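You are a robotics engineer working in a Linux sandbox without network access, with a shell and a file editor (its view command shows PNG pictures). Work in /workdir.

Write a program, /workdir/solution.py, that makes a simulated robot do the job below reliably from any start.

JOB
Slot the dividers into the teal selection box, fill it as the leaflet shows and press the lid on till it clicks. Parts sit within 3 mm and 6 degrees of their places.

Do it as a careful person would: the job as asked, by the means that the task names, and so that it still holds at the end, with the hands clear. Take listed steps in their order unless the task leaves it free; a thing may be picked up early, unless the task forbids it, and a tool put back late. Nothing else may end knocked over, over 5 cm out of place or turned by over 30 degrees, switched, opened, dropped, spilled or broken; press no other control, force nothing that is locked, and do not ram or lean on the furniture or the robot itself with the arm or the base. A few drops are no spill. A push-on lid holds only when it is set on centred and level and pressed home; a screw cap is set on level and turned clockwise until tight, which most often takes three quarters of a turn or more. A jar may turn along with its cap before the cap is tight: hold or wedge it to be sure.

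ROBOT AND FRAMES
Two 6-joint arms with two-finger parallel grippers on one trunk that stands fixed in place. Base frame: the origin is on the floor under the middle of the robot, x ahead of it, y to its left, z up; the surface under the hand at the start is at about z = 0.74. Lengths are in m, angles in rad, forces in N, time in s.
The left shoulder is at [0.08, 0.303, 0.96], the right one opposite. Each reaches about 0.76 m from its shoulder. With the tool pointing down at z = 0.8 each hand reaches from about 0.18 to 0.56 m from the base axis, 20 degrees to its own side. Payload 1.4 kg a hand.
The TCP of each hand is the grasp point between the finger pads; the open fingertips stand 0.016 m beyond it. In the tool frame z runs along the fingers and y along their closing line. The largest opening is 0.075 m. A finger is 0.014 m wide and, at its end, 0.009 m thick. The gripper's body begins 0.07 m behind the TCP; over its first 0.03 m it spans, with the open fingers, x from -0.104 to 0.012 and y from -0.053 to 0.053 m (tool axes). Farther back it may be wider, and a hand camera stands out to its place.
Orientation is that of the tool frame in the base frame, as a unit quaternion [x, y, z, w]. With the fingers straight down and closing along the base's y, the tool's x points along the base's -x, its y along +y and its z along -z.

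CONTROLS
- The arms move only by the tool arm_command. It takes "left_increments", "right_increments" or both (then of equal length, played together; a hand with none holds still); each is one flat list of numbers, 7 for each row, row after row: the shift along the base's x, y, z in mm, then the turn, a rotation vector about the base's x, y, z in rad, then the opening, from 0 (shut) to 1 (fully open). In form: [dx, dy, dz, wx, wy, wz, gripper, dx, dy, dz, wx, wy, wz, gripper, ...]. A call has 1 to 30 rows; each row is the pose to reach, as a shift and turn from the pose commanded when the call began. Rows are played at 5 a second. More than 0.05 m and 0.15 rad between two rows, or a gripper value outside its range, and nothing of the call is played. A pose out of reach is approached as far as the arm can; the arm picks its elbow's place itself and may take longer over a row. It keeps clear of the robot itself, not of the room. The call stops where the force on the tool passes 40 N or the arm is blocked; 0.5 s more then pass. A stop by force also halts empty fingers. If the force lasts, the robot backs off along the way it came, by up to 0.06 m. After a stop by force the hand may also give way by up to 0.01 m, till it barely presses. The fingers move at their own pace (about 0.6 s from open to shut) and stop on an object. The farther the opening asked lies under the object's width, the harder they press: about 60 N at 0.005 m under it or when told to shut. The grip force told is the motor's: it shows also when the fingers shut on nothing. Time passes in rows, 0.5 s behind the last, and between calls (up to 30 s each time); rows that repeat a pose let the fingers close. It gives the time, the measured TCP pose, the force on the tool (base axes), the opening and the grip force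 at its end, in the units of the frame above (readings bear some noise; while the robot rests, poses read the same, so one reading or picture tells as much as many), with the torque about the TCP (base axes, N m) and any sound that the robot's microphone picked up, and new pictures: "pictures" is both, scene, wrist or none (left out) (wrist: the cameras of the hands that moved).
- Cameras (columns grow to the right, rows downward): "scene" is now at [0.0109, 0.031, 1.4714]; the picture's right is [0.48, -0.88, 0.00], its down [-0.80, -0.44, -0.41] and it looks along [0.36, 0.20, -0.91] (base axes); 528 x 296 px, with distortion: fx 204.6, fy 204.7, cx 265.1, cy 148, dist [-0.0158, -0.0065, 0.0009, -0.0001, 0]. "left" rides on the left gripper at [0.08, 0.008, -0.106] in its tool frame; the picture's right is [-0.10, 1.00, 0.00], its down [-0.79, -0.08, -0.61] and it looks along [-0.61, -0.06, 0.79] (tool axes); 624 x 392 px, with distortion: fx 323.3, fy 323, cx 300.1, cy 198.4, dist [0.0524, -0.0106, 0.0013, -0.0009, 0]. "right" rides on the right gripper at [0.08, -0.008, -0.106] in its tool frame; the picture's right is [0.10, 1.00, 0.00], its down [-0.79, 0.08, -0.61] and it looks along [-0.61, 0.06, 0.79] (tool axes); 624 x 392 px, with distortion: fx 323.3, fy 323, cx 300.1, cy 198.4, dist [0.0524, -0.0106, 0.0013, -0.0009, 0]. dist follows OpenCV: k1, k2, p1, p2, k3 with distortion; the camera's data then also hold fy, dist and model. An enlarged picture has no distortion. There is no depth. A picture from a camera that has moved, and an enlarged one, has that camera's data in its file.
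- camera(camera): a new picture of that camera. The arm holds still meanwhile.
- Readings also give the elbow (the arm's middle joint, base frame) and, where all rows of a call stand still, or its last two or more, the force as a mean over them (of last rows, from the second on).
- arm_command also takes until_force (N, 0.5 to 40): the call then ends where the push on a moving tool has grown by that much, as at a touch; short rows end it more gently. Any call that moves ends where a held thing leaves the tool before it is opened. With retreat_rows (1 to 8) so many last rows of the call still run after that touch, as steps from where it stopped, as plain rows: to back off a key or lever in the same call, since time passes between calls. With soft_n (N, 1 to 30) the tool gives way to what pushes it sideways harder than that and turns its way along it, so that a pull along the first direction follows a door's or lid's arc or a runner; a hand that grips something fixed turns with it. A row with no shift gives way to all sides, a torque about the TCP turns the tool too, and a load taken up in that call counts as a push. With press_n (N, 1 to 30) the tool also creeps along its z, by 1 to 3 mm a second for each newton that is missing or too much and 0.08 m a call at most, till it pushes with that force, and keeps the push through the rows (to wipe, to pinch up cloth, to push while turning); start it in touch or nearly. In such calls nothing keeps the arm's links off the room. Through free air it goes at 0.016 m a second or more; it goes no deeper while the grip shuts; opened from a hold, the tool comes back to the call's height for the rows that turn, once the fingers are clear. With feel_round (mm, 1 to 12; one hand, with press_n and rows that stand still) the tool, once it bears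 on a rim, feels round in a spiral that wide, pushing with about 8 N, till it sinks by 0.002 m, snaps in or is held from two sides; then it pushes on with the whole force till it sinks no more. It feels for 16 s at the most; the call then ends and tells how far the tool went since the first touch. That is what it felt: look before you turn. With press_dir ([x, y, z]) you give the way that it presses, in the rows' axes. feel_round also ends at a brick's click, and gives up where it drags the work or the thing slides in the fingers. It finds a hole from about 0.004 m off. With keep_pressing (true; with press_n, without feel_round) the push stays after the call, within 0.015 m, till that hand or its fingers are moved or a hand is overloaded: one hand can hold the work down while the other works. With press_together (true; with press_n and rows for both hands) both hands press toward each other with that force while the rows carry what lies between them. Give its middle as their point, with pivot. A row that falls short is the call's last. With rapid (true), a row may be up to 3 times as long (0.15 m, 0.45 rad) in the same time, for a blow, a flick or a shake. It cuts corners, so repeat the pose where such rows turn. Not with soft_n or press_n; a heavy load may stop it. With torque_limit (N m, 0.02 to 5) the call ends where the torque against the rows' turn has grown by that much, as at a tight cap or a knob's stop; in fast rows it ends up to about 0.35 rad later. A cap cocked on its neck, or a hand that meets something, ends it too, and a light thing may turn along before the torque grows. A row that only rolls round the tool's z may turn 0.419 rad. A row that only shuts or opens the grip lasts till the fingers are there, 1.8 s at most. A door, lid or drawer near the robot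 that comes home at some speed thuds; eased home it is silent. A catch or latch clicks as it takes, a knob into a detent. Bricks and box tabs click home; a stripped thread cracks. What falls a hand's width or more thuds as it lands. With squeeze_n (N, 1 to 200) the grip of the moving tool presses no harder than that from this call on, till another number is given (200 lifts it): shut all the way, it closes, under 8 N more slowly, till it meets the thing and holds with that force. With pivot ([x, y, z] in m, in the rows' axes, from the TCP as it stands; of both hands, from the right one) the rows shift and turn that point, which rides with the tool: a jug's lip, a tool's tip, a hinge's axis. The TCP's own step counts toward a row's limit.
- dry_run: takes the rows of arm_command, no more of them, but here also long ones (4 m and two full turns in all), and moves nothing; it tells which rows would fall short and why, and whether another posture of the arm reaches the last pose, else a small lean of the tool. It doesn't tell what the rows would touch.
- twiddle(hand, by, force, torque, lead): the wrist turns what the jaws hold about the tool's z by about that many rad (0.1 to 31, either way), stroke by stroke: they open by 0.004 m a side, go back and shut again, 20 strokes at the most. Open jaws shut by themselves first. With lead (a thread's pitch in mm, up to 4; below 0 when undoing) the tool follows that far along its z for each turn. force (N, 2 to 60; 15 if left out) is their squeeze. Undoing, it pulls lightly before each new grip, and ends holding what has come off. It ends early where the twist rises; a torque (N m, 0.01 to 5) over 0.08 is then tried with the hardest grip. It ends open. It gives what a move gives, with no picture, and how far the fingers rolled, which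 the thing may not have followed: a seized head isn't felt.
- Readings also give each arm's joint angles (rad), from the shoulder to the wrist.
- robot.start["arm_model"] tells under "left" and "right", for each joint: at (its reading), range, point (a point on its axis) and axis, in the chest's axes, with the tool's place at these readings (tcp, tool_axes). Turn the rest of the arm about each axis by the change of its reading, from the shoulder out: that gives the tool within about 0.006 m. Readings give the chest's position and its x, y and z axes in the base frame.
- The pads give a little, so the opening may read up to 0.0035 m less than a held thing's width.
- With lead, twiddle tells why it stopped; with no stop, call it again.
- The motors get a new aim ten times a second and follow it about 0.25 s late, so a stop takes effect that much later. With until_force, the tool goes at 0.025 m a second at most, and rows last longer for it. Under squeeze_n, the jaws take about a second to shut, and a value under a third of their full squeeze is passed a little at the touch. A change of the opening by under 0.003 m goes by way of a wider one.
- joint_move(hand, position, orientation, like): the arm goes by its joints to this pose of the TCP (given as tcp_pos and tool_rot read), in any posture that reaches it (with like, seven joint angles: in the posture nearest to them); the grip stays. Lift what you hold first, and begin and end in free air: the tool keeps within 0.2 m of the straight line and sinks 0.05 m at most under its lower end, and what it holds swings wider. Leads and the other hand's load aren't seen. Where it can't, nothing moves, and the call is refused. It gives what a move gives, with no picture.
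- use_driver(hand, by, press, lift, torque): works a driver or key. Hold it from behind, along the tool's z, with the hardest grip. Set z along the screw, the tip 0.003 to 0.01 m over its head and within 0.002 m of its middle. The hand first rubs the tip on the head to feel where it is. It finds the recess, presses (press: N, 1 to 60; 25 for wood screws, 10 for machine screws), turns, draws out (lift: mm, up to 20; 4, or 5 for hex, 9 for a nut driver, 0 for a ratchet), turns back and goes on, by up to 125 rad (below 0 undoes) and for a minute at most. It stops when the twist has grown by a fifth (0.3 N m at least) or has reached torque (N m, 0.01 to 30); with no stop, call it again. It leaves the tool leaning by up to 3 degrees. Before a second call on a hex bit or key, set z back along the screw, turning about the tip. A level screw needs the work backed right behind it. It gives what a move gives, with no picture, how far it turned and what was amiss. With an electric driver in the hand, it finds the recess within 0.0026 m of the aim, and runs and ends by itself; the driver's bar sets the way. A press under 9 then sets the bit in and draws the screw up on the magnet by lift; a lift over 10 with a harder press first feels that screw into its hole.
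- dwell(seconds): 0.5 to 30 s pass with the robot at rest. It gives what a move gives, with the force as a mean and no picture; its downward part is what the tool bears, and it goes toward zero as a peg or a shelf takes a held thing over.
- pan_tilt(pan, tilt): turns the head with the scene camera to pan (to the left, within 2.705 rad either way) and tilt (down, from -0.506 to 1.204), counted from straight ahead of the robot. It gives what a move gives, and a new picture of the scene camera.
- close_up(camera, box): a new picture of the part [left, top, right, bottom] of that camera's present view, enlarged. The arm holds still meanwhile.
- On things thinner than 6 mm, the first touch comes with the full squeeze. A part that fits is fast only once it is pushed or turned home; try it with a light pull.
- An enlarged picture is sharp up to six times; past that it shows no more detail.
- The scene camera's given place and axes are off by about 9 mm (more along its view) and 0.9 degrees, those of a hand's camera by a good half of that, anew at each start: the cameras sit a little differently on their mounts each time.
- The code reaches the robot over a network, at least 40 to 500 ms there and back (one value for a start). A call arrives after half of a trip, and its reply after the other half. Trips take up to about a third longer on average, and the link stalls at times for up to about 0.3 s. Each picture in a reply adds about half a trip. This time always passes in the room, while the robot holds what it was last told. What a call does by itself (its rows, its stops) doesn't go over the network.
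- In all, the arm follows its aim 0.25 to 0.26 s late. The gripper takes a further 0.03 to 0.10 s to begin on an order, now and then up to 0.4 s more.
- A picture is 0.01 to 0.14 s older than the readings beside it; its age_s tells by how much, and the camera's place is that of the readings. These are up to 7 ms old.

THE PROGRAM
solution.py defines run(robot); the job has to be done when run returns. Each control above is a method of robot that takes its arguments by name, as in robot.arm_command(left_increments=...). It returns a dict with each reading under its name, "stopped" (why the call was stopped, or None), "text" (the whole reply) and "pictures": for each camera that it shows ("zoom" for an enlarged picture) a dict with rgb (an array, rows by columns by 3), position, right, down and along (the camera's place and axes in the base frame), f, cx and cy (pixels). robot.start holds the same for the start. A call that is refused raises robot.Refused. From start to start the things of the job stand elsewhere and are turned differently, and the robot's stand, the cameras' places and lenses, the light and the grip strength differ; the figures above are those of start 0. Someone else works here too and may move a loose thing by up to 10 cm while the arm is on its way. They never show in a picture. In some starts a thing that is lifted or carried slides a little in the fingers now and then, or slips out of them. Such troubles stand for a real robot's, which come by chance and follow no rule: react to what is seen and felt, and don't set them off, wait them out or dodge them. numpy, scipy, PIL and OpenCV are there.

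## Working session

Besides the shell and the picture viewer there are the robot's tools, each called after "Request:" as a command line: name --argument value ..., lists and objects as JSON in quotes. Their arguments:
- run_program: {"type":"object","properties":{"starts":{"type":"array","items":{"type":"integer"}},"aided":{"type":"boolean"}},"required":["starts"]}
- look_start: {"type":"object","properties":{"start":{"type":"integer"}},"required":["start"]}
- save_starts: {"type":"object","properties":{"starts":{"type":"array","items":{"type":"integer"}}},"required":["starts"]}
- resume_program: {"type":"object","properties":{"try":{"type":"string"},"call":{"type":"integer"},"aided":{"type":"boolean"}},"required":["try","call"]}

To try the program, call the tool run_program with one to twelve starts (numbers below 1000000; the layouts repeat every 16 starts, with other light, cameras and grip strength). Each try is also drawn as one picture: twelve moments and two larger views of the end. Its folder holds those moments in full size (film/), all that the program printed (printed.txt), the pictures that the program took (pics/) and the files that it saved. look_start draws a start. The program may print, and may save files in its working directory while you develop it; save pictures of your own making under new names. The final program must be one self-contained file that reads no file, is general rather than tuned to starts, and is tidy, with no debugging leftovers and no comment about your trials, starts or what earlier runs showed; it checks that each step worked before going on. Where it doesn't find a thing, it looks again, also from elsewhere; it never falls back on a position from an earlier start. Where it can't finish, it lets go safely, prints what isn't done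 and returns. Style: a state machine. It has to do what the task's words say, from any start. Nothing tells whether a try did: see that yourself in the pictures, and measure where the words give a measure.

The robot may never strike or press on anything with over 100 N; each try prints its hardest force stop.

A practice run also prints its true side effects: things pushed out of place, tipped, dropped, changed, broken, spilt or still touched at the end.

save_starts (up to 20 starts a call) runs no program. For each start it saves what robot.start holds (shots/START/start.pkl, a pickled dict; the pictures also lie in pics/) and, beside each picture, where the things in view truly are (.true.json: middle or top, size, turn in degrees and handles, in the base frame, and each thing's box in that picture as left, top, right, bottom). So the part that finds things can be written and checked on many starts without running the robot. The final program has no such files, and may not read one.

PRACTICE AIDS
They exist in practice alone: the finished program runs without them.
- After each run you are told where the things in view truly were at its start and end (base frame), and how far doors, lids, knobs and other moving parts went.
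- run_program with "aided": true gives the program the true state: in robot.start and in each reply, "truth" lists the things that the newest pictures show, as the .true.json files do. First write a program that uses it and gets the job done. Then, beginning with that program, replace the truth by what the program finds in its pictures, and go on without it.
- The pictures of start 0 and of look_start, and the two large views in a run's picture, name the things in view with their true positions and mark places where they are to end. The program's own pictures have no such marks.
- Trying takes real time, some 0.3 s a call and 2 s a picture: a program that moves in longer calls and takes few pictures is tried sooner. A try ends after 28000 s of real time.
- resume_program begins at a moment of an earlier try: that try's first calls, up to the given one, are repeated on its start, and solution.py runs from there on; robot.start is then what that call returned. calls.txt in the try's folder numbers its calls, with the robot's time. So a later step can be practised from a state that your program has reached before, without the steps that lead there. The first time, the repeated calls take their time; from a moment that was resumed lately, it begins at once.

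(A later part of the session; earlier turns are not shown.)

```bash
cd /workdir && cat s/c2_find.py
```

```text
def circle(radius, z, angles, centre=(0, 0), **looks):
    out = np.c_[np.cos(angles), np.sin(angles), 0 * angles]
    return Edge(out * radius + [*centre, z], np.cross(Z, out), out, **looks)


def brownie_edges(eye, kind, width=BROWNIE, boxed=False):
    """The top's far edges, the layers of the near sides and the dots; `width` is that along y."""
    edges = []
    for normal in SIDES:
        along = np.cross(Z, normal)
        s = np.linspace(-16, 16, 13)[:, None] * MM * along
        beyond = eye @ normal - BROWNIE / 2
        if beyond > 0.11 * eye[2]:
            layers = kind.layers[:1] if boxed else kind.layers
            edges += [Edge(normal * BROWNIE / 2 - Z * depth + s, along, -Z) for depth in layers]
        elif beyond < 0.025 * eye[2]:
            axis = normal * (BROWNIE / 2 - 1.1 * MM) - Z * 1.1 * MM
            outward = unit(np.cross(axis - eye, along))
            outward *= np.sign(outward @ normal)
            edges.append(Edge(axis + outward * 1.1 * MM + s, along, outward, least=1.5))
    angles = np.linspace(0, 2 * np.pi, 8 if len(kind.dots) > 1 else 20, endpoint=False)
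    edges += [circle(kind.dot_radius, 0.2 * MM, angles, dot, tone=-LIGHT) for dot in kind.dots]
    for edge in edges:
        edge.points = edge.points * [1, width / BROWNIE, 1]
    return edges


def divider_edges(eye, _kind, racked=False):
    """In the rack, the top's edges. Over the box, the outline, whether seen from above or side on."""
    s = np.linspace(-72, 72, 37)[:, None] * MM
    whole = s[np.abs(np.abs(s[:, 0]) - SLOT) > 5 * MM]
    half, near = DIVIDER / 2, Y * np.sign(eye[1])
    side_on = abs(eye[1]) > 0.2 * eye[2] and not racked
    inner = np.abs(whole[:, 0]) < (40 * MM if racked else 1)
    edges = []
    for part, tone in ((whole[inner], LIGHT if racked or side_on else -TEAL), (whole[~inner], None)):
        edges += [Edge(part * X - near * half[1], X, -near, tone, 4),
                  Edge(part * X + near * half[1] - Z * (0 if racked else DIVIDER[2]), X, near, tone, 4)]
    for end in (X, -X):
        facing = eye @ end > half[0]
        if side_on:
            corner = end * half[0] + near * half[1] * (-1 if facing else 1)
            edges.append(Edge(corner - Z * np.linspace(5, 17, 7)[:, None] * MM, Z, end, least=4, span=0))
        else:
            corner = end * (half[0] - MM) - Z * (DIVIDER[2] - MM if facing else MM)
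            edges.append(Edge(np.tile(corner, (4, 1)), Y, end, least=3, span=0))
    return edges


def knob_edges(eye, _kind):
    """The outline of the teal knob on the clear lid; all round it there is more red."""
    heading = np.arctan2(eye[1], eye[0])
    return [circle(13.55 * MM, -0.4 * MM, heading + np.pi + np.linspace(-1.6, 1.6, 19), tone=-X),
            circle(13.85 * MM, -21 * MM, heading + np.linspace(-1.1, 1.1, 13), tone=-X)]


# The squeeze, the opening that the fingers may not pass, the least and most opening of a sound hold,
# and the opening beyond which it is a light one.
Grip = namedtuple("Grip", "squeeze stop least most light", defaults=[np.inf])


class Kind:
    """A kind of part, with how it is seen and gripped. A part's frame lies in the middle of its top."""

    def __init__(self, name, edges, size, turns, depth, wide, parted, grip, **looks):
        self.name, self.edges, self.size = name, edges, np.array(size)
        self.turns = [level(0, 2 * np.pi * i / turns) for i in range(turns)]
        self.depth, self.wide, self.parted = (length * MM for length in (depth, wide, parted))
        self.grip = grip
        # How high over the box's rim it is carried: a wide part hangs lower if it tilts in the fingers.
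        self.headroom = 12 * MM + 0.18 * (size[0] - BROWNIE)
        self.__dict__.update(looks)
        self.corners = np.array([[x, y, z] for x in (-0.5, 0.5) for y in (-0.5, 0.5) for z in (0, -1)]) * self.size

    def model(self, **options):
        return lambda eye: self.edges(eye, self, **options)

    def hand_on(self, pitch, depth=None):
        """The tool's pose, in the part's frame, for a grip that leans by `pitch`."""
        T = hand_down(0, 0, pitch)
        T[:3, 3] = Z * (6 * MM * abs(np.sin(pitch)) - (depth or self.depth)) - T[:3, :3] @ [-2 * MM, 0, FINGER_TIP]
        return T

    def nearest(self, pose, other):
        """The one among a part's like poses that is turned most nearly as another pose."""
        return max((pose @ T for T in self.turns), key=lambda T: T[:3, 0] @ other[:3, 0])


def divider(name):
    return Kind(name, divider_edges, DIVIDER, 2, depth=9, wide=22, parted=18, grip=Grip(40, 0, 1 * MM, 5 * MM))


def brownie(name, grip, layers, dot_radius, dots=((0, 0),)):
    return Kind(name, brownie_edges, (BROWNIE, BROWNIE, BROWNIE_HEIGHT), 4, depth=9, wide=55, parted=46, grip=grip,
                layers=np.array(layers) * MM, dot_radius=dot_radius * MM, dots=np.array(dots) * MM)


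FUDGY = Grip(1.3, 32.5 * MM, 24 * MM, 38.4 * MM, 36.5 * MM)
CAKEY = Grip(1.5, 0, 24 * MM, 39.8 * MM, 39.35 * MM)
NOTCH_UP, NOTCH_DOWN = divider("notch-up divider"), divider("notch-down divider")
RASPBERRY = brownie("raspberry brownie", FUDGY, (4.5, 28.9), 5.95)
TOFFEE = brownie("toffee brownie", FUDGY, (6.4, 21), 8.95)
PISTACHIO = brownie("pistachio blondie", CAKEY, (0.9, 28.9), 2.8, [(x, y) for x in (-9, 9) for y in (-9, 9)])
LID = Kind("lid", knob_edges, (2 * LID_HALF, 2 * LID_HALF, 33 * MM), 4, depth=16, wide=45, parted=45,
           grip=Grip(40, 0, 20 * MM, 31 * MM))
DIVIDERS, BROWNIES = (NOTCH_UP, NOTCH_DOWN), (RASPBERRY, TOFFEE, PISTACHIO)


class Part:
    def __init__(self, kind, pose):
        self.kind, self.pose = kind, pose

    def distance(self, pose):
        return np.linalg.norm(self.pose[:2, 3] - pose[:2, 3])


def in_cells(kind, *cells):
    return [Part(kind, level([i * CELL, j * CELL, BROWNIE_HEIGHT - BOX_DEPTH])) for i, j in cells]


# The leaflet's steps, as places in the box's frame.
DIVIDER_TOP = -13 * MM
LEAFLET = [*(Part(NOTCH_UP, level([x, 0, DIVIDER_TOP], np.pi / 2)) for x in (SLOT, -SLOT)),
           *(Part(NOTCH_DOWN, level([0, y, DIVIDER_TOP])) for y in (SLOT, -SLOT)),
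           *in_cells(RASPBERRY, (0, 0)),
           *in_cells(TOFFEE, (0, -1), (1, 0), (-1, 0), (0, 1)),
           *in_cells(PISTACHIO, (1, -1), (-1, -1), (1, 1), (-1, 1)),
           Part(LID, level(Z * 24.5 * MM))]


# ---------------------------------------------------------------- finding things

class Plan:
    """The tints of some views, laid flat onto a level plane."""

    STEP = 1.5 * MM

    def __init__(self, views, height, low, high):
        self.views = views
        x, y = (np.arange(a, b, self.STEP) for a, b in zip(low, high))
        self.points = np.stack(np.broadcast_arrays(x[:, None], y, height), -1)
        tints, nearest = np.zeros(self.points.shape, np.float32), np.zeros(self.points.shape[:2])
        for view in views:
            uv = view.pixels(self.points).astype(np.float32)
            inward = self.inward(view, uv)
            better = inward > nearest
            tints[better] = cv2.remap(view.tints, uv[..., 0], uv[..., 1], cv2.INTER_LINEAR)[better]
            nearest[better] = inward[better]
        self.red, self.yellow, self.light = np.moveaxis(tints, 2, 0)
        self.seen = nearest > 0

    @staticmethod
    def inward(view, uv):
        return np.min(np.minimum(uv, view.size - uv), -1) * view.shows(uv)

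    def best_view(self, point):
        return max(self.views, key=lambda view: self.inward(view, view.pixels(point)))

    def covers(self, part):
        corners = apply(part.pose, part.kind.corners * [1, 1, 0])
        cells = np.round((corners - self.points[0, 0])[:, :2] / self.STEP).astype(int)
        return np.all((cells >= 0) & (cells < self.seen.shape)) and self.seen[tuple(cells.T)].all()

    def mean(self, values, outer, inner=0.0):
        """The mean of the seen values in a ring round each point."""
        radius = np.hypot(*np.meshgrid(*[steps_to(outer, self.STEP)] * 2))
        ring = ((radius <= outer) & (radius >= inner)).astype(np.float32)
        total, weight = (cv2.filter2D(np.float32(v * self.seen), -1, ring) for v in (values, 1))
        return total / np.maximum(weight, 0.6 * ring.sum())

    def peaks(self, score, least, apart, most):
        tops = np.argwhere((score > least) & (score >= maximum_filter(score, 5)))
        found = []
        for top in sorted(map(tuple, tops), key=lambda top: -score[top]):
            if all(np.linalg.norm(self.points[top] - other) > apart for other in found):
                found.append(self.points[top])
        return found[:most]


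def ramp(values, start, full):
    return np.clip((values - start) / (full - start), 0, 1)


ROUGH = spread([3 * MM] * 2, 2 * MM, [0.01] * 2, 0.06)


def confirm(view, model, pose, least, *ranges):
    """Search for a model round a pose in the world and fit it. Returns its pose, or None."""
    guess = search(view, inverse(view.pose) @ pose, model, *ranges)
    fit = best_fit(view, model, guess, ROUGH, reaches=(4, 2.5, 2))
    dbg("confirm", pose[:3, 3] * 1000, (view.pose @ fit.T)[:3, 3] * 1000, "share %.2f n %d" % (fit.share, fit.count), lvl=3)  #DBG
    if fit.share < least or fit.count < 15:
        return None
    found = view.pose @ fit.T
    return level(found[:3, 3], yaw_of(found))


def is_iced(view, pose):
    """Whether the border of a brownie's top is of one hue."""
    tints = view.tints_at(apply(pose, square(15 * MM, steps_to(14 * MM, 2 * MM))))
    if len(tints) < 30:
        return False
    low, middle, high = np.percentile(tints[:, :2], [10, 50, 90], axis=0)
    return np.all(high - low < 0.17 + 0.2 * np.abs(middle))


def find_brownies(plan, known):
    pink = ramp(plan.red, 0.1, 0.25) * ramp(plan.yellow - 0.15 * plan.red, 0.08, -0.02)
    orange = ramp(plan.red, 0.04, 0.13) * ramp(plan.yellow, -0.03, 0.04)
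    dark_dot = ramp(plan.mean(plan.light, 17 * MM, 11 * MM) - plan.mean(plan.light, 7 * MM), -0.05, 0.15)
    green = plan.yellow - 1.5 * plan.red
    specks = ramp(plan.mean(green, 2.2 * MM) - plan.mean(green, 7 * MM, 4.5 * MM), 0.06, 0.25)
    pale = ramp(np.abs(plan.red), 0.2, 0.1)
    fours = []
    for yaw in np.arange(0, np.pi / 2, 0.13):
        shifts = [np.round(apply(level(0, yaw), [*dot, 0])[:2] / plan.STEP).astype(int) for dot in PISTACHIO.dots]
        fours.append(np.mean(np.sort([np.roll(specks, shift, (0, 1)) for shift in shifts], 0)[:3], 0))
    scores = {RASPBERRY: plan.mean(pink, 21 * MM),
              TOFFEE: plan.mean(orange, 20 * MM, 11 * MM) * dark_dot * (1 - 0.5 * plan.mean(orange, 7 * MM)),
              PISTACHIO: cv2.blur(np.max(fours, 0), (2, 2)) * plan.mean(pale, 18 * MM)}
    plan.scores = scores  #DBG
    leads = [(part.kind, part.pose[:3, 3]) for part in known if part.kind in BROWNIES and plan.covers(part)]
    leads += [(kind, point) for kind, score in scores.items() for point in plan.peaks(score, 0.4, 20 * MM, 12)]
    near, found = steps_to(9 * MM, 1.5 * MM), []
    for kind, point in leads:
        if any(part.distance(level(point)) < 30 * MM for part in found):
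            continue
        view, start = plan.best_view(point), level([*point[:2], TRAYED_TOP])
        pose = confirm(view, kind.model(), start, 0.7, (0, near), (1, near), (5, np.arange(0, np.pi / 2, 0.13)))
        if pose is None:
            continue
        as_known = any(part.kind is kind and part.distance(pose) < 8 * MM for part in known)
        if as_known or is_iced(view, pose) or confirm(view, kind.model(), pose, 0.85) is not None:
            found.append(Part(kind, pose))
    return found


def is_wood(red, yellow):
    return (red > 0.13) & (yellow > 0.17)


def racked_kind(view, pose):
    """The kind of a divider, by the two dark gaps in its top; None if it isn't cream amid wood."""
    rack = [[x, y, RACK_TOP - RACKED_TOP] for x in steps_to(36 * MM, 6 * MM) for y in steps_to(18 * MM, 6 * MM)]
    beside = view.tints_at(apply(pose, rack))
    top = apply(pose, steps_to(40 * MM, 0.5 * MM)[:, None] * X)
    tints = view.tints_at(top)
    if len(tints) < len(top) or abs(np.median(tints[:, 0])) > 0.12 or np.mean(is_wood(*beside.T[:2])) < 0.25:
        return None
    dips = np.median(tints[:, 2]) - gaussian_filter1d(tints[:, 2], 1.5)
    gap = int(round(2 * SLOT / (0.5 * MM)))
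    dbg("notch", pose[:3, 3] * 1000, "%.2f" % np.minimum(dips[:-gap], dips[gap:]).max(), lvl=3)  #DBG
    return NOTCH_UP if np.minimum(dips[:-gap], dips[gap:]).max() > 0.12 else NOTCH_DOWN


def rack_slots(plan):
    """Poses from which to search for dividers, all across each patch of wood of the rack's size."""
    wood = np.uint8(is_wood(plan.red, plan.yellow))
    wood = cv2.morphologyEx(wood, cv2.MORPH_OPEN, np.ones((2, 2)))
    wood = cv2.morphologyEx(wood, cv2.MORPH_CLOSE, cv2.getStructuringElement(cv2.MORPH_ELLIPSE, (15, 15)))
    for outline in cv2.findContours(wood, cv2.RETR_EXTERNAL, cv2.CHAIN_APPROX_NONE)[0]:
        (column, row), sides, angle = cv2.minAreaRect(outline)
        if 55 * MM < min(sides) * plan.STEP and max(sides) * plan.STEP < 165 * MM:
            middle = plan.points[int(row), int(column)]
            eye = plan.best_view(middle).pose[:3, 3]
            middle = eye + (middle - eye) * (eye[2] - RACK_TOP) / (eye[2] - middle[2])
            for yaw in (-np.radians(angle), np.pi / 2 - np.radians(angle)):
                for across in steps_to(66 * MM, 22 * MM):
                    yield level([*middle[:2], RACKED_TOP], yaw) @ frame(Y * across)


def find_dividers(plan, known):
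    """The dividers that stand in the wooden rack."""
    found = []
    for start in [*(part.pose for part in known if part.kind in DIVIDERS), *rack_slots(plan)]:
        if found and abs(found[0].pose[:3, 0] @ start[:3, 0]) < 0.7:
            continue
        view = plan.best_view(start[:3, 3])
        pose = confirm(view, NOTCH_UP.model(racked=True), start, 0.6, (0, steps_to(12 * MM, 2 * MM)),
                       (1, steps_to(12 * MM, MM)), (5, steps_to(0.12, 0.02)))
        if pose is not None and all(abs((inverse(other.pose) @ pose)[1, 3]) > 20 * MM for other in found):
            kind = racked_kind(view, pose)
            if kind is not None:
                found.append(Part(kind, pose))
    return found


def square_lid(view, pose):
    """Turn the lid's pose till the faint lines of its rim run true along its sides; None if they nowhere clearly do."""
    along, across = steps_to(72 * MM, 2 * MM)[:, None, None], LID_HALF + np.arange(-7, 5.1, 0.5)[:, None] * MM
    bands = np.array([normal * across + np.cross(Z, normal) * along - Z * 25 * MM for normal in SIDES])
    light = cv2.GaussianBlur(view.rgb.mean(2), (0, 0), 0.7)
    poses, scores = [pose @ level(0, yaw) for yaw in steps_to(np.pi / 4, 0.009)], []
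    for T in poses:
        uv = view.pixels(apply(T, bands))
        strips = map_coordinates(light, [uv[..., 1], uv[..., 0]], order=1)
        slopes = (strips[..., 2:] - strips[..., :-2]) * view.shows(uv).all(2, keepdims=True)
        scores.append(np.mean(slopes / (np.abs(slopes) + 1.5), 1).var(1).sum())
    dbg("square lid", "%.1f deg, %.1f" % (np.degrees(steps_to(np.pi / 4, 0.009)[np.argmax(scores)]), max(scores) / (np.median(scores) + 1e-9)))  #DBG
    return poses[np.argmax(scores)] if max(scores) > 3.5 * np.median(scores) else None


def askew_knob(view, point):
    """The pose of a knob that lies tilted or raised on the line of sight to a point, or None."""
    ray, near, tilts = view.pose[:3, 3] - point, steps_to(9 * MM, 1.5 * MM), steps_to(0.3, 0.15)
    fits = []
    for height in np.arange(0, 52, 4) * MM:
        start = inverse(view.pose) @ level(point + ray * height / ray[2])
        guess = search(view, start, LID.model(), (0, near), (1, near), (3, tilts), (4, tilts))
        fits.append(best_fit(view, LID.model(), guess, spread([10 * MM] * 3, [0.12] * 2, 0.001), reaches=(4, 3, 2, 2)))
    fit = max(fits, key=lambda fit: fit.count - fit.surprise)
    dbg("askew knob", to_twist(view.pose @ fit.T) * 1000, "share %.2f n %d" % (fit.share, fit.count))  #DBG
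    return view.pose @ fit.T if fit.share > 0.8 and fit.count > 20 else None


def find_lid(plan, known):
    teal = ramp(plan.red, -0.12, -0.25)
    score = plan.mean(teal, 14 * MM) - 2 * plan.mean(teal, 50 * MM, 35 * MM)
    near = steps_to(10 * MM, 1.5 * MM)
    for point in plan.peaks(score, 0.35, 30 * MM, 4):
        view = plan.best_view(point)
        close = np.linalg.norm(view.pose[:3, 3] - point) < 0.45
        knob = confirm(view, LID.model(), level(point), 0.9 if close else 0.5, (0, near), (1, near))
        if knob is None and close:
            knob = askew_knob(view, point)
        if knob is None:
            continue
        before = [part.pose for part in known if part.kind is LID and part.distance(knob) < 40 * MM]
        for pose in [square_lid(view, knob), *(knob @ level(0, yaw_of(T)) for T in before)]:
            if pose is not None:
                return [Part(LID, pose)]
    return []


def spot_box(plan):
    """The rough pose of the large teal patch, or None."""
    teal = ramp(plan.red, -0.1, -0.22)
    for point in plan.peaks(plan.mean(teal, 90 * MM), 0.4, 0.1, 1):
        patch = np.uint8((teal > 0.5) & (np.linalg.norm(plan.points - point, axis=2) < 0.135))
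        outline = max(cv2.findContours(patch, cv2.RETR_EXTERNAL, cv2.CHAIN_APPROX_NONE)[0], key=len)
        return level(point, wrap(-np.radians(cv2.minAreaRect(outline)[2]), np.pi / 2))
    return None
```

```bash
cd /workdir && cat w/ev.sh w/seg.sh w/lg.sh; ls runs/056_start270 | head -20; grep -n "==\|placed\|RECOVER\|HALTED\|nudge\|REVISIT\|NOT THERE\|pressed\|lid " runs/056_start270/dbg.txt | tail -70
```

```text
#!/bin/bash
for d in runs/$1_*; do echo ${d#runs/} $(grep -E "BACK OFF|RECOVER|PUT BACK|NOT THERE|REVISIT|nudge \[|no plan|HALTED|NO REACH|scout: gone|box first|Traceback" $d/dbg.txt | awk '{printf "%s@%s ", $2,$1}') "| lidbox" $(awk '/== 13/{p=1} p' $d/dbg.txt | grep " box [lr]" | sed 's/.*share \([0-9.]*\) n \([0-9]*\).*/\1/' ); done
#!/bin/bash
# seg.sh run from to
awk -v a=$2 -v b=$3 '$1>=a && $1<=b' runs/$1/dbg.txt | grep -v "confirm\|notch \[\| follow \| trim \|^[0-9]* -- " | tr -s ' ' | cut -c1-${4:-120}
#!/bin/bash
# lg.sh run n : last n lines of condensed log
grep -v "confirm\|notch \[\|found\| follow \| trim \|^[0-9]* -- " runs/$1/dbg.txt | tail -${2:-20} | tr -s ' ' | cut -c1-${3:-130}
calls.txt
dbg.txt
film
film.png
fit006_001.jpg
fit006_002.jpg
fit006_003.jpg
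fit006_004.jpg
fit006_005.jpg
fit006_006.jpg
fit006_007.jpg
fit018_008.jpg
fit018_009.jpg
fit018_010.jpg
fit018_011.jpg
fit018_012.jpg
fit018_013.jpg
fit018_014.jpg
fit031_015.jpg
fit031_016.jpg
1170:572 placed raspber [0. 0.] world [ 1.6 -1.4] 0.0 deg share 0.69
1171:572 placed toffee  [  0.  -52.3] world [-0.4 -0.9] -0.4 deg share 0.79
1172:572 placed toffee  [52.3  0. ] world [ 0.4 -0.1] -0.3 deg share 0.92
1173:572 placed toffee  [-52.3   0. ] world [-0.6  0.6] -0.7 deg share 0.86
1174:572 placed toffee  [ 0.  52.3] world [ 0.5 -0.5] -0.5 deg share 0.92
1175:572 placed pistach [ 52.3 -52.3] world [ 5.6 -5.3] -0.6 deg share 0.52
1177:572 REVISIT
1181:575 placed pistach [ 52.3 -52.3] world [-2.4 -0.7] 0.9 deg share 0.37
1185:578 placed pistach [ 52.3 -52.3] world [ 5.6 -5.3] -0.5 deg share 0.52
1186:578 -- nudge
1188:578 REVISIT
1192:581 placed pistach [ 52.3 -52.3] world [-0.6 -1.2] -1.6 deg share 0.40
1196:584 placed pistach [ 52.3 -52.3] world [ 5.6 -5.3] -0.6 deg share 0.56
1197:584 -- nudge
1199:584 REVISIT
1203:587 placed pistach [ 52.3 -52.3] world [-0.6 -1.3] -1.0 deg share 0.38
1207:590 placed pistach [ 52.3 -52.3] world [ 5.6 -5.3] -0.5 deg share 0.56
1208:590 -- nudge
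1210:590 REVISIT
1214:593 placed pistach [ 52.3 -52.3] world [-0.7 -1.2] -2.3 deg share 0.33
1218:596 placed pistach [ 52.3 -52.3] world [ 5.7 -5.3] -0.6 deg share 0.54
1219:596 -- nudge
1221:596 REVISIT
1225:599 placed pistach [ 52.3 -52.3] world [-2.3 -1.2] 0.8 deg share 0.40
1229:602 placed pistach [ 52.3 -52.3] world [ 5.7 -5.3] -0.5 deg share 0.56
1233:603 placed pistach [-52.3 -52.3] world [0.7 0.8] -0.0 deg share 1.00
1234:603 placed pistach [52.3 52.3] world [ 0.4 -1.9] -0.3 deg share 1.00
1235:603 placed pistach [-52.3  52.3] world [-0.8 -0.7] -0.6 deg share 1.00
1237:603 == 13 lid right [ 515.7 -348.4  773.3] yaw 86>90 pitch 0.0
1241:605 square lid -4.1 deg, 68.3
1257:613 square lid 0.0 deg, 17.5
1275:621 lid near [-0.4  0.4  8.6  2.3  0.4 -0.8]
1283:624 lid trimmed [ 0.1 -0.1  8.3  3.2 -5.9 -0.8]
1285:626 pressed [  0.1  -1.3  -1.2 -13.1   6.7  -4.1] False
1287:626 RECOVER 26.0 [ 401.2 -113.3  809. ]
1291:631 square lid 0.0 deg, 34.2
1311:640 lid near [ 0.5 -0.1  9.5  5.4  1.5 -0.2]
1313:640 lid trimmed [ 0.5 -0.1  9.5  5.4  1.5 -0.2]
1315:642 pressed [-0.6 -1.3 -1.5 -8.5  4.  -4.3] False
1317:642 RECOVER 26.0 [ 401.1 -113.8  808.5]
1321:647 square lid 0.5 deg, 27.3
1341:656 lid near [-0.6  0.8  9.1 -3.3  5.3  2.5]
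1347:658 lid trimmed [-0.3 -0.   9.1 -7.3  4.   0.9]
1349:660 pressed [ 0.5 -0.4 -1.4 -6.6  6.5  2.9] False
1351:660 RECOVER 26.0 [ 400.5 -112.9  808.4]
1363:680 square lid -2.1 deg, 581.9
1367:680 == 13 lid right [ 516.  -350.5  773.5] yaw 88>90 pitch 0.0
1371:682 square lid -2.1 deg, 60.1
1387:690 square lid 0.0 deg, 23.3
1399:696 lid near [-0.3 -0.   8.3  3.5  3.1 -0.6]
1401:696 lid trimmed [-0.3 -0.   8.3  3.5  3.1 -0.6]
1403:698 pressed [-0.4 -0.7 -1.7 -7.3 -0.6 -4.6] False
1405:698 RECOVER 25.7 [ 400.6 -113.9  807.5]
1409:703 square lid 0.5 deg, 59.2
1437:715 lid near [-0.5  1.9  9.1  2.1  2.   2.1]
1445:718 lid trimmed [-0.5  0.3 10.2 -7.   3.  -2.6]
1447:720 pressed [ 1.8 -0.1 -1.3 -5.9  1.4  6.3] False
1449:720 RECOVER 25.7 [ 400.3 -111.8  807.6]
1453:725 square lid 0.0 deg, 56.4
1465:731 lid near [ 0.4 -0.3  9.6 -4.5 -5.8  1.4]
1469:732 lid trimmed [-0.3 -0.3 10.1 -5.8 -1.8  1.4]
1471:734 pressed [ 0.6 -0.7 -0.8 -6.5 -1.1  3.4] False
1473:734 RECOVER 25.7 [ 400.7 -112.9  808.1]
1485:754 square lid -2.6 deg, 547.6
1489:754 == 13 lid right [ 514.9 -354.3  773.1] yaw 87>90 pitch 0.0
1493:756 square lid -2.6 deg, 58.1
1511:765 square lid 0.0 deg, 19.6
1533:775 lid near [-1.1  0.5  7.6  2.3  2.2 -2. ]
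1541:778 lid trimmed [-0.2  0.6  7.1  6.1 -7.1 -2.5]
1543:780 pressed [ -0.3  -1.2  -1.4 -14.7   7.5  -1.7] False
```

View /workdir/runs/056_start270/film.png

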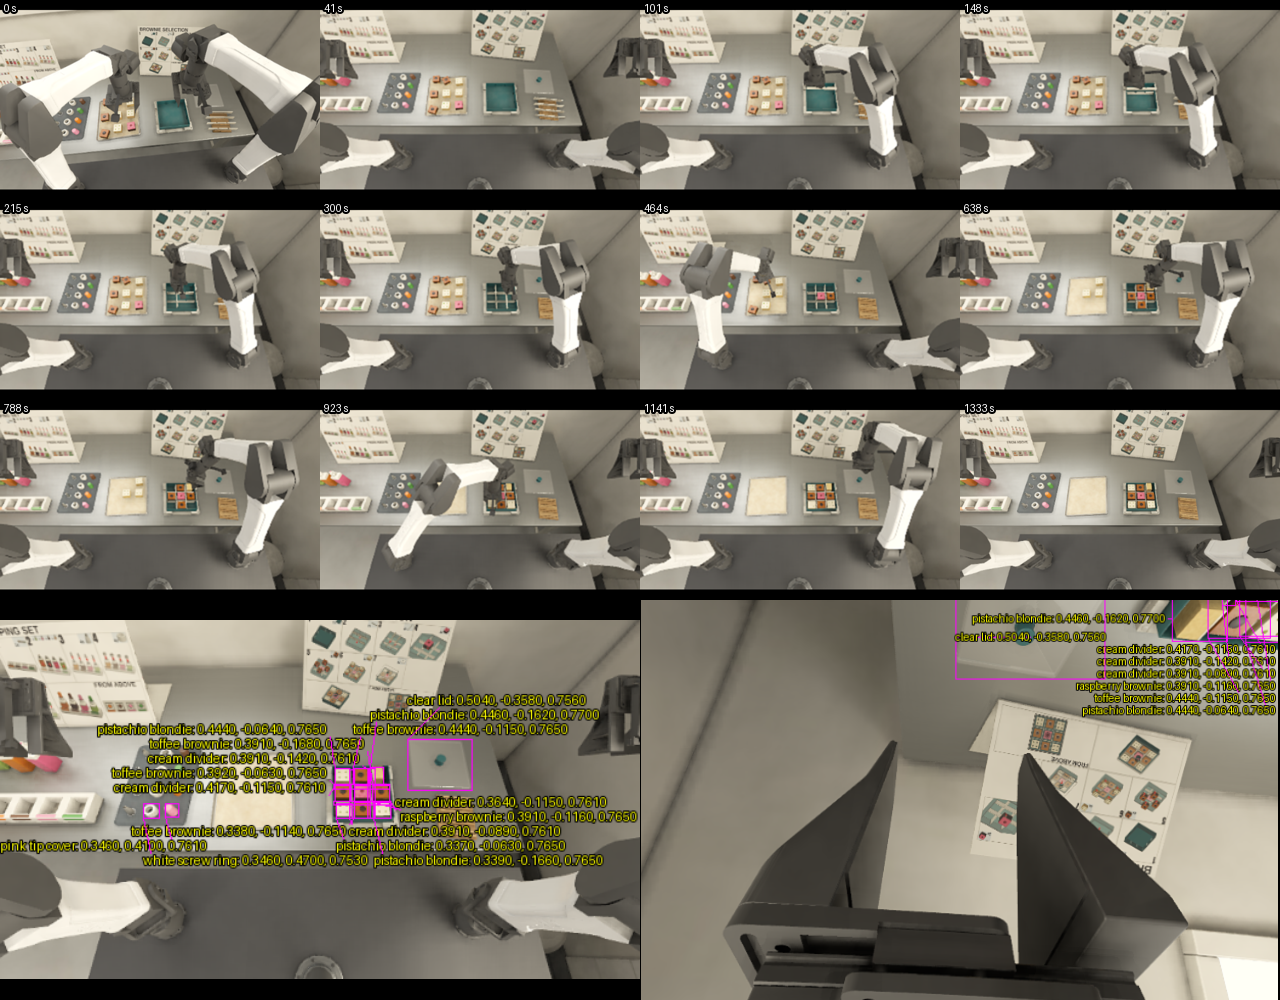

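```bash
cd /workdir && grep -n "== " runs/056_start270/dbg.txt | head -20; a=$(grep "== 9 " runs/056_start270/dbg.txt | head -1 | cut -d' ' -f1); b=$(grep "== 10 " runs/056_start270/dbg.txt | head -1 | cut -d' ' -f1); w/seg.sh 056_start270 $a $b 140
```

```text
87:40 == 0 notch-up divider right [ 319.4 -368.2  770.7] yaw 84>90 pitch 0.0
147:65 == 1 notch-up divider right [ 286.6 -364.5  770.7] yaw 84>90 pitch 0.0
215:94 == 2 notch-down divider right [ 382.2 -375.4  771.2] yaw 83>-0 pitch 0.0
300:131 == 3 notch-down divider right [ 351.5 -371.7  770.1] yaw 84>-0 pitch 0.0
386:172 == 4 raspberry brownie left [352.9 117.1 773. ] yaw -84>-90 pitch 0.4
471:214 == 5 toffee brownie left [420.3 262.8 773.3] yaw -86>-90 pitch 0.6
559:257 == 6 toffee brownie left [511.  204.6 774.9] yaw 27>0 pitch 0.6
623:288 == 7 toffee brownie left [519.8 267.7 774.2] yaw 3>-0 pitch 0.3
694:323 == 8 toffee brownie left [322.4 256.9 776.2] yaw -105>-90 pitch 0.3
743:349 == 9 pistachio blondie right [345.4 188.5 773.6] yaw 89>90 pitch 0.5
968:466 == 10 pistachio blondie left [426.3 120.  775. ] yaw -89>-90 pitch 0.5
1023:493 == 11 pistachio blondie left [502.7 126.2 775.9] yaw 6>-0 pitch 0.4
1078:523 == 12 pistachio blondie left [423.9 194.8 774.7] yaw 4>0 pitch 0.1
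1237:603 == 13 lid right [ 515.7 -348.4  773.3] yaw 86>90 pitch 0.0
1367:680 == 13 lid right [ 516.  -350.5  773.5] yaw 88>90 pitch 0.0
1489:754 == 13 lid right [ 514.9 -354.3  773.1] yaw 87>90 pitch 0.0
349 box left [ 0.5 1.1 -0.7 2. 0.7 1.7] share 0.90 n 108 s 1.1
349 placed toffee [ 0. 52.3] world [ 0.5 -0.2] -0.7 deg share 0.93
349 == 9 pistachio blondie right [345.4 188.5 773.6] yaw 89>90 pitch 0.5
353 found [('pistach', [424, 195, 775]), ('pistach', [348, 190, 775])]
355 aim [ 1.4 0.2 -0.7 3.5 -4.9 -0.3] share 0.95 s 0.8
355 miss [-2.1 -2. 2.9 -8.3 0.3 1.2]
357 last look [-0.1 -0.3 0.7 0.2 -2. -0.3] share 0.93
358 clasp 39.4/3.6
359 clasp 39.0/2.8
359 grasp off [ 0.1 -0. -0.2 0. -3.2 0. ] width 39.0 2.8
360 seek held [-2.4 -0. 1.5 0.1 8.7 0.4] share 0.84 n 59 w 39.0
362 held still share 0.91 of 0.84 w 39.0 f 2.5
365 held still share 0.16 of 0.84 w 39.0 f 3.4
365 seek held [ 1.1 0.1 -3.3 0.1 -44.4 -2.3] share 0.94 n 67 w 39.0
365 box right [-0.1 -1.4 0.4 2.2 0.9 -0.3] share 0.99 n 91 s 1.5
365 align [ 2.5 2.3 -8.8 15.4 -39.9 -1.6]
369 held still share 0.94 of 0.94 w 39.0 f 1.9
369 box right [ 0.3 -0.8 -0.5 0.9 -0.9 -0.1] share 0.99 n 99 s 1.3
369 align [ 0.6 0.2 -0.5 10. -7.9 -0.2]
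371 box right [-0.6 -0.5 0.5 0.4 1.6 -0.4] share 0.98 n 65 s 1.4
371 held still share 0.28 of 0.94 w 39.6 f 3.4
371 lowered [ 1.7 0.8 3.2 2.2 -1.7 1.5] [-0.3 0.5 4.4]
371 RECOVER 39.6 [ 451.3 -172. 807.3]
375 held still share 0.35 of 0.94 w 39.3 f 2.5
375 seek held [ 1.4 -0.1 1.3 12.1 227.4 -19.5] share 0.83 n 57 w 39.3
378 held still share 0.90 of 0.83 w 39.3 f 2.4
378 box right [-0.1 -0. -0.1 -1.8 0.4 -0.4] share 1.00 n 79 s 0.5
378 align [-0.1 1.1 -2.3 2.1 0.6 5.4]
380 box right [-0.7 -0.1 -0.7 -1.8 3.4 0.2] share 0.97 n 66 s 1.1
380 held still share 0.46 of 0.83 w 39.1 f 2.9
380 lowered [ 1.1 1.7 4.1 4.6 -9.5 0.3] [ 0. -0.5 5.5]
386 box right [ 1.1 0.4 0.5 1. -3.7 1. ] share 1.00 n 65 s 2.0
386 held still share 0.36 of 0.83 w 39.1 f 2.8
386 lowered [-0.6 1.1 0.3 2.4 -0.2 -0.5] [ 1.7 0.4 -0.8]
386 RECOVER 39.1 [ 451.5 -176.9 803.3]
390 held still share 0.39 of 0.83 w 39.1 f 2.6
390 seek held [ 2.7 0.3 -0.7 -5.1 46.7 -0.9] share 0.69 n 49 w 39.1
393 held still share 0.59 of 0.69 w 39.1 f 2.3
393 box right [-0.5 -0.2 -0.1 -0.2 1.6 0.3] share 1.00 n 73 s 0.6
393 align [ 0.3 -0.6 -0.6 2.7 1.1 -3.8]
395 box right [ 0.2 -0.1 -0.1 -1.7 -0.2 0.3] share 0.97 n 71 s 0.7
395 held still share 0.26 of 0.69 w 39.1 f 3.0
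395 lowered [ 4.7 1. 7. 3.1 -28.6 4.5] [0.2 2.3 5.6]
403 box right [ 0.7 -0.1 -0.2 -1.7 -2.6 -0.1] share 0.96 n 65 s 1.3
403 held still share 0.22 of 0.69 w 39.1 f 2.4
403 lowered [ 4.3 0.6 3.6 -0.5 -9.3 -3.6] [2.1 0.5 0.7]
411 box right [-0.3 -0.5 -0.4 -2. 1.7 -0.3] share 0.97 n 67 s 1.1
411 held still share 0.31 of 0.69 w 39.1 f 2.8
411 lowered [ 3. -0.2 3.9 0.3 1.4 2.3] [-0.6 0.5 1.5]
419 box right [ 0.2 -0. -0.1 -0.9 -0.4 -0.3] share 0.96 n 65 s 0.5
419 held still share 0.21 of 0.69 w 39.1 f 2.9
419 lowered [ 2.9 -0.2 3.6 -3.7 -16.8 2.8] [ 2.3 1.1 -0.2]
427 box right [ 0. 0.2 0.1 0.6 -1.9 -0. ] share 1.00 n 68 s 0.8
427 held still share 0.29 of 0.69 w 39.2 f 3.0
427 lowered [ 2.4 -0.1 3.6 0.9 -9.3 -0.6] [ 2.7 2. -0.2]
439 box right [-0. 0.5 0.4 2.3 -1.6 1.7] share 1.00 n 118 s 0.9
439 placed pistach [ 52.3 -52.3] world [-0.5 0.6] -1.8 deg share 0.45
442 head box [ 0.2 -1.1 0.1 -0.7 1.5 -1.2] share 1.00
442 placed pistach [ 52.3 -52.3] world [ 5.6 -5.3] -0.6 deg share 0.57
442 REVISIT
445 box right [ 0.1 -2.1 0.1 -0.5 1.1 -4.6] share 0.98 n 116 s 2.1
445 placed pistach [ 52.3 -52.3] world [-0.6 -1.6] -1.6 deg share 0.42
448 head box [ 0.2 -0.8 0. -0.7 1.4 -0.6] share 1.00
448 placed pistach [ 52.3 -52.3] world [ 5.7 -5.3] -0.3 deg share 0.58
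448 REVISIT
451 box right [-0.3 0.3 -0.2 0.5 -0.3 1.9] share 0.98 n 119 s 0.8
451 placed pistach [ 52.3 -52.3] world [-0.6 -1.4] -2.1 deg share 0.39
454 head box [ 0.2 -1.2 0.1 -0.7 1.4 -1.4] share 1.00
454 placed pistach [ 52.3 -52.3] world [ 5.6 -5.3] -0.6 deg share 0.56
454 REVISIT
457 box right [-0.1 0.4 0.2 0.7 -0.7 1.3] share 0.98 n 119 s 1.0
457 placed pistach [ 52.3 -52.3] world [-0.4 -1.3] -1.4 deg share 0.40
460 head box [ 0.2 -1.3 0.1 -0.7 1.5 -1.3] share 1.00
460 placed pistach [ 52.3 -52.3] world [ 5.7 -5.3] -0.4 deg share 0.57
460 REVISIT
463 box right [-0.1 0.6 -0.1 0.4 -0.8 1.7] share 0.98 n 119 s 1.1
463 placed pistach [ 52.3 -52.3] world [-0.7 -1.6] -2.3 deg share 0.40
466 head box [ 0.2 -1.3 0.1 -0.7 1.5 -1.5] share 1.00
466 placed pistach [ 52.3 -52.3] world [ 5.6 -5.3] -0.5 deg share 0.57
466 == 10 pistachio blondie left [426.3 120. 775. ] yaw -89>-90 pitch 0.5
```

```bash
cd /workdir && cat w/mont.py; ls runs/056_start270/pics | awk -F_ '$1>=358 && $1<=446' | grep png | tr '\n' ' '; P=runs/056_start270/pics; python3 w/mont.py /tmp/m.png 3 0.8 $P/360_right.png $P/362_right.png $P/365_right.png $P/369_right.png $P/371_right.png $P/375_right.png $P/380_right.png $P/386_right.png $P/390_right.png $P/395_right.png $P/427_right.png $P/439_right.png
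```

```text
import cv2,sys,numpy as np
def mont(fs,out,cols=2,scale=1.0,label=True):
    ims=[cv2.imread(f) if isinstance(f,str) else f for f in fs]
    H=max(i.shape[0] for i in ims); W=max(i.shape[1] for i in ims)
    t=[]
    for f,i in zip(fs,ims):
        c=np.zeros((H,W,3),np.uint8); c[:i.shape[0],:i.shape[1]]=i
        if label and isinstance(f,str): cv2.putText(c,f.split('/')[-1][:-4],(3,14),0,0.5,(0,0,255),1)
        t.append(c)
    while len(t)%cols: t.append(np.zeros((H,W,3),np.uint8))
    m=np.vstack([np.hstack(t[r:r+cols]) for r in range(0,len(t),cols)])
    if scale!=1: m=cv2.resize(m,None,fx=scale,fy=scale,interpolation=cv2.INTER_CUBIC if scale>1 else cv2.INTER_AREA)
    cv2.imwrite(out,m)
if __name__=='__main__':
    mont(sys.argv[4:],sys.argv[1],int(sys.argv[2]),float(sys.argv[3]))
360_left.png 365_left.png 368_left.png 370_left.png 372_left.png 376_left.png 378_left.png 381_left.png 385_left.png 387_left.png 392_left.png 397_right.png 399_right.png 401_right.png 404_right.png 406_right.png 410_right.png 414_right.png 416_right.png 417_right.png 418_zoom.png 420_right.png 423_right.png 425_right.png 431_right.png 432_right.png 433_zoom.png 436_right.png 439_right.png 441_right.png [ WARN:0@0.012] global loadsave.cpp:275 findDecoder imread_('runs/056_start270/pics/360_right.png'): can't open/read file: check file path/integrity
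[ WARN:0@0.012] global loadsave.cpp:275 findDecoder imread_('runs/056_start270/pics/362_right.png'): can't open/read file: check file path/integrity
[ WARN:0@0.012] global loadsave.cpp:275 findDecoder imread_('runs/056_start270/pics/365_right.png'): can't open/read file: check file path/integrity
[ WARN:0@0.012] global loadsave.cpp:275 findDecoder imread_('runs/056_start270/pics/369_right.png'): can't open/read file: check file path/integrity
[ WARN:0@0.012] global loadsave.cpp:275 findDecoder imread_('runs/056_start270/pics/371_right.png'): can't open/read file: check file path/integrity
[ WARN:0@0.012] global loadsave.cpp:275 findDecoder imread_('runs/056_start270/pics/375_right.png'): can't open/read file: check file path/integrity
[ WARN:0@0.012] global loadsave.cpp:275 findDecoder imread_('runs/056_start270/pics/380_right.png'): can't open/read file: check file path/integrity
[ WARN:0@0.012] global loadsave.cpp:275 findDecoder imread_('runs/056_start270/pics/386_right.png'): can't open/read file: check file path/integrity
[ WARN:0@0.012] global loadsave.cpp:275 findDecoder imread_('runs/056_start270/pics/390_right.png'): can't open/read file: check file path/integrity
[ WARN:0@0.012] global loadsave.cpp:275 findDecoder imread_('runs/056_start270/pics/395_right.png'): can't open/read file: check file path/integrity
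[ WARN:0@0.012] global loadsave.cpp:275 findDecoder imread_('runs/056_start270/pics/427_right.png'): can't open/read file: check file path/integrity
Traceback (most recent call last):
  File "/workdir/w/mont.py", line 15, in <module>
    mont(sys.argv[4:],sys.argv[1],int(sys.argv[2]),float(sys.argv[3]))
    ~~~~^^^^^^^^^^^^^^^^^^^^^^^^^^^^^^^^^^^^^^^^^^^^^^^^^^^^^^^^^^^^^^
  File "/workdir/w/mont.py", line 4, in mont
    H=max(i.shape[0] for i in ims); W=max(i.shape[1] for i in ims)
  File "/workdir/w/mont.py", line 4, in <genexpr>
    H=max(i.shape[0] for i in ims); W=max(i.shape[1] for i in ims)
          ^^^^^^^
AttributeError: 'NoneType' object has no attribute 'shape'
```

```bash
cd /workdir && R=runs/056_start270; f() { ls $R/fit$1_*.jpg | tail -1; }; python3 w/mont.py /tmp/m.png 3 0.42 $(for c in 360 362 365 369 371 375 380 386 390 395 427 439; do f $c; done); python3 w/mont.py /tmp/m2.png 2 0.7 $(f 442) $(f 445) $(ls $R/fit572_*.jpg | tail -1) $(f 575)
```

```text
(no output)
```

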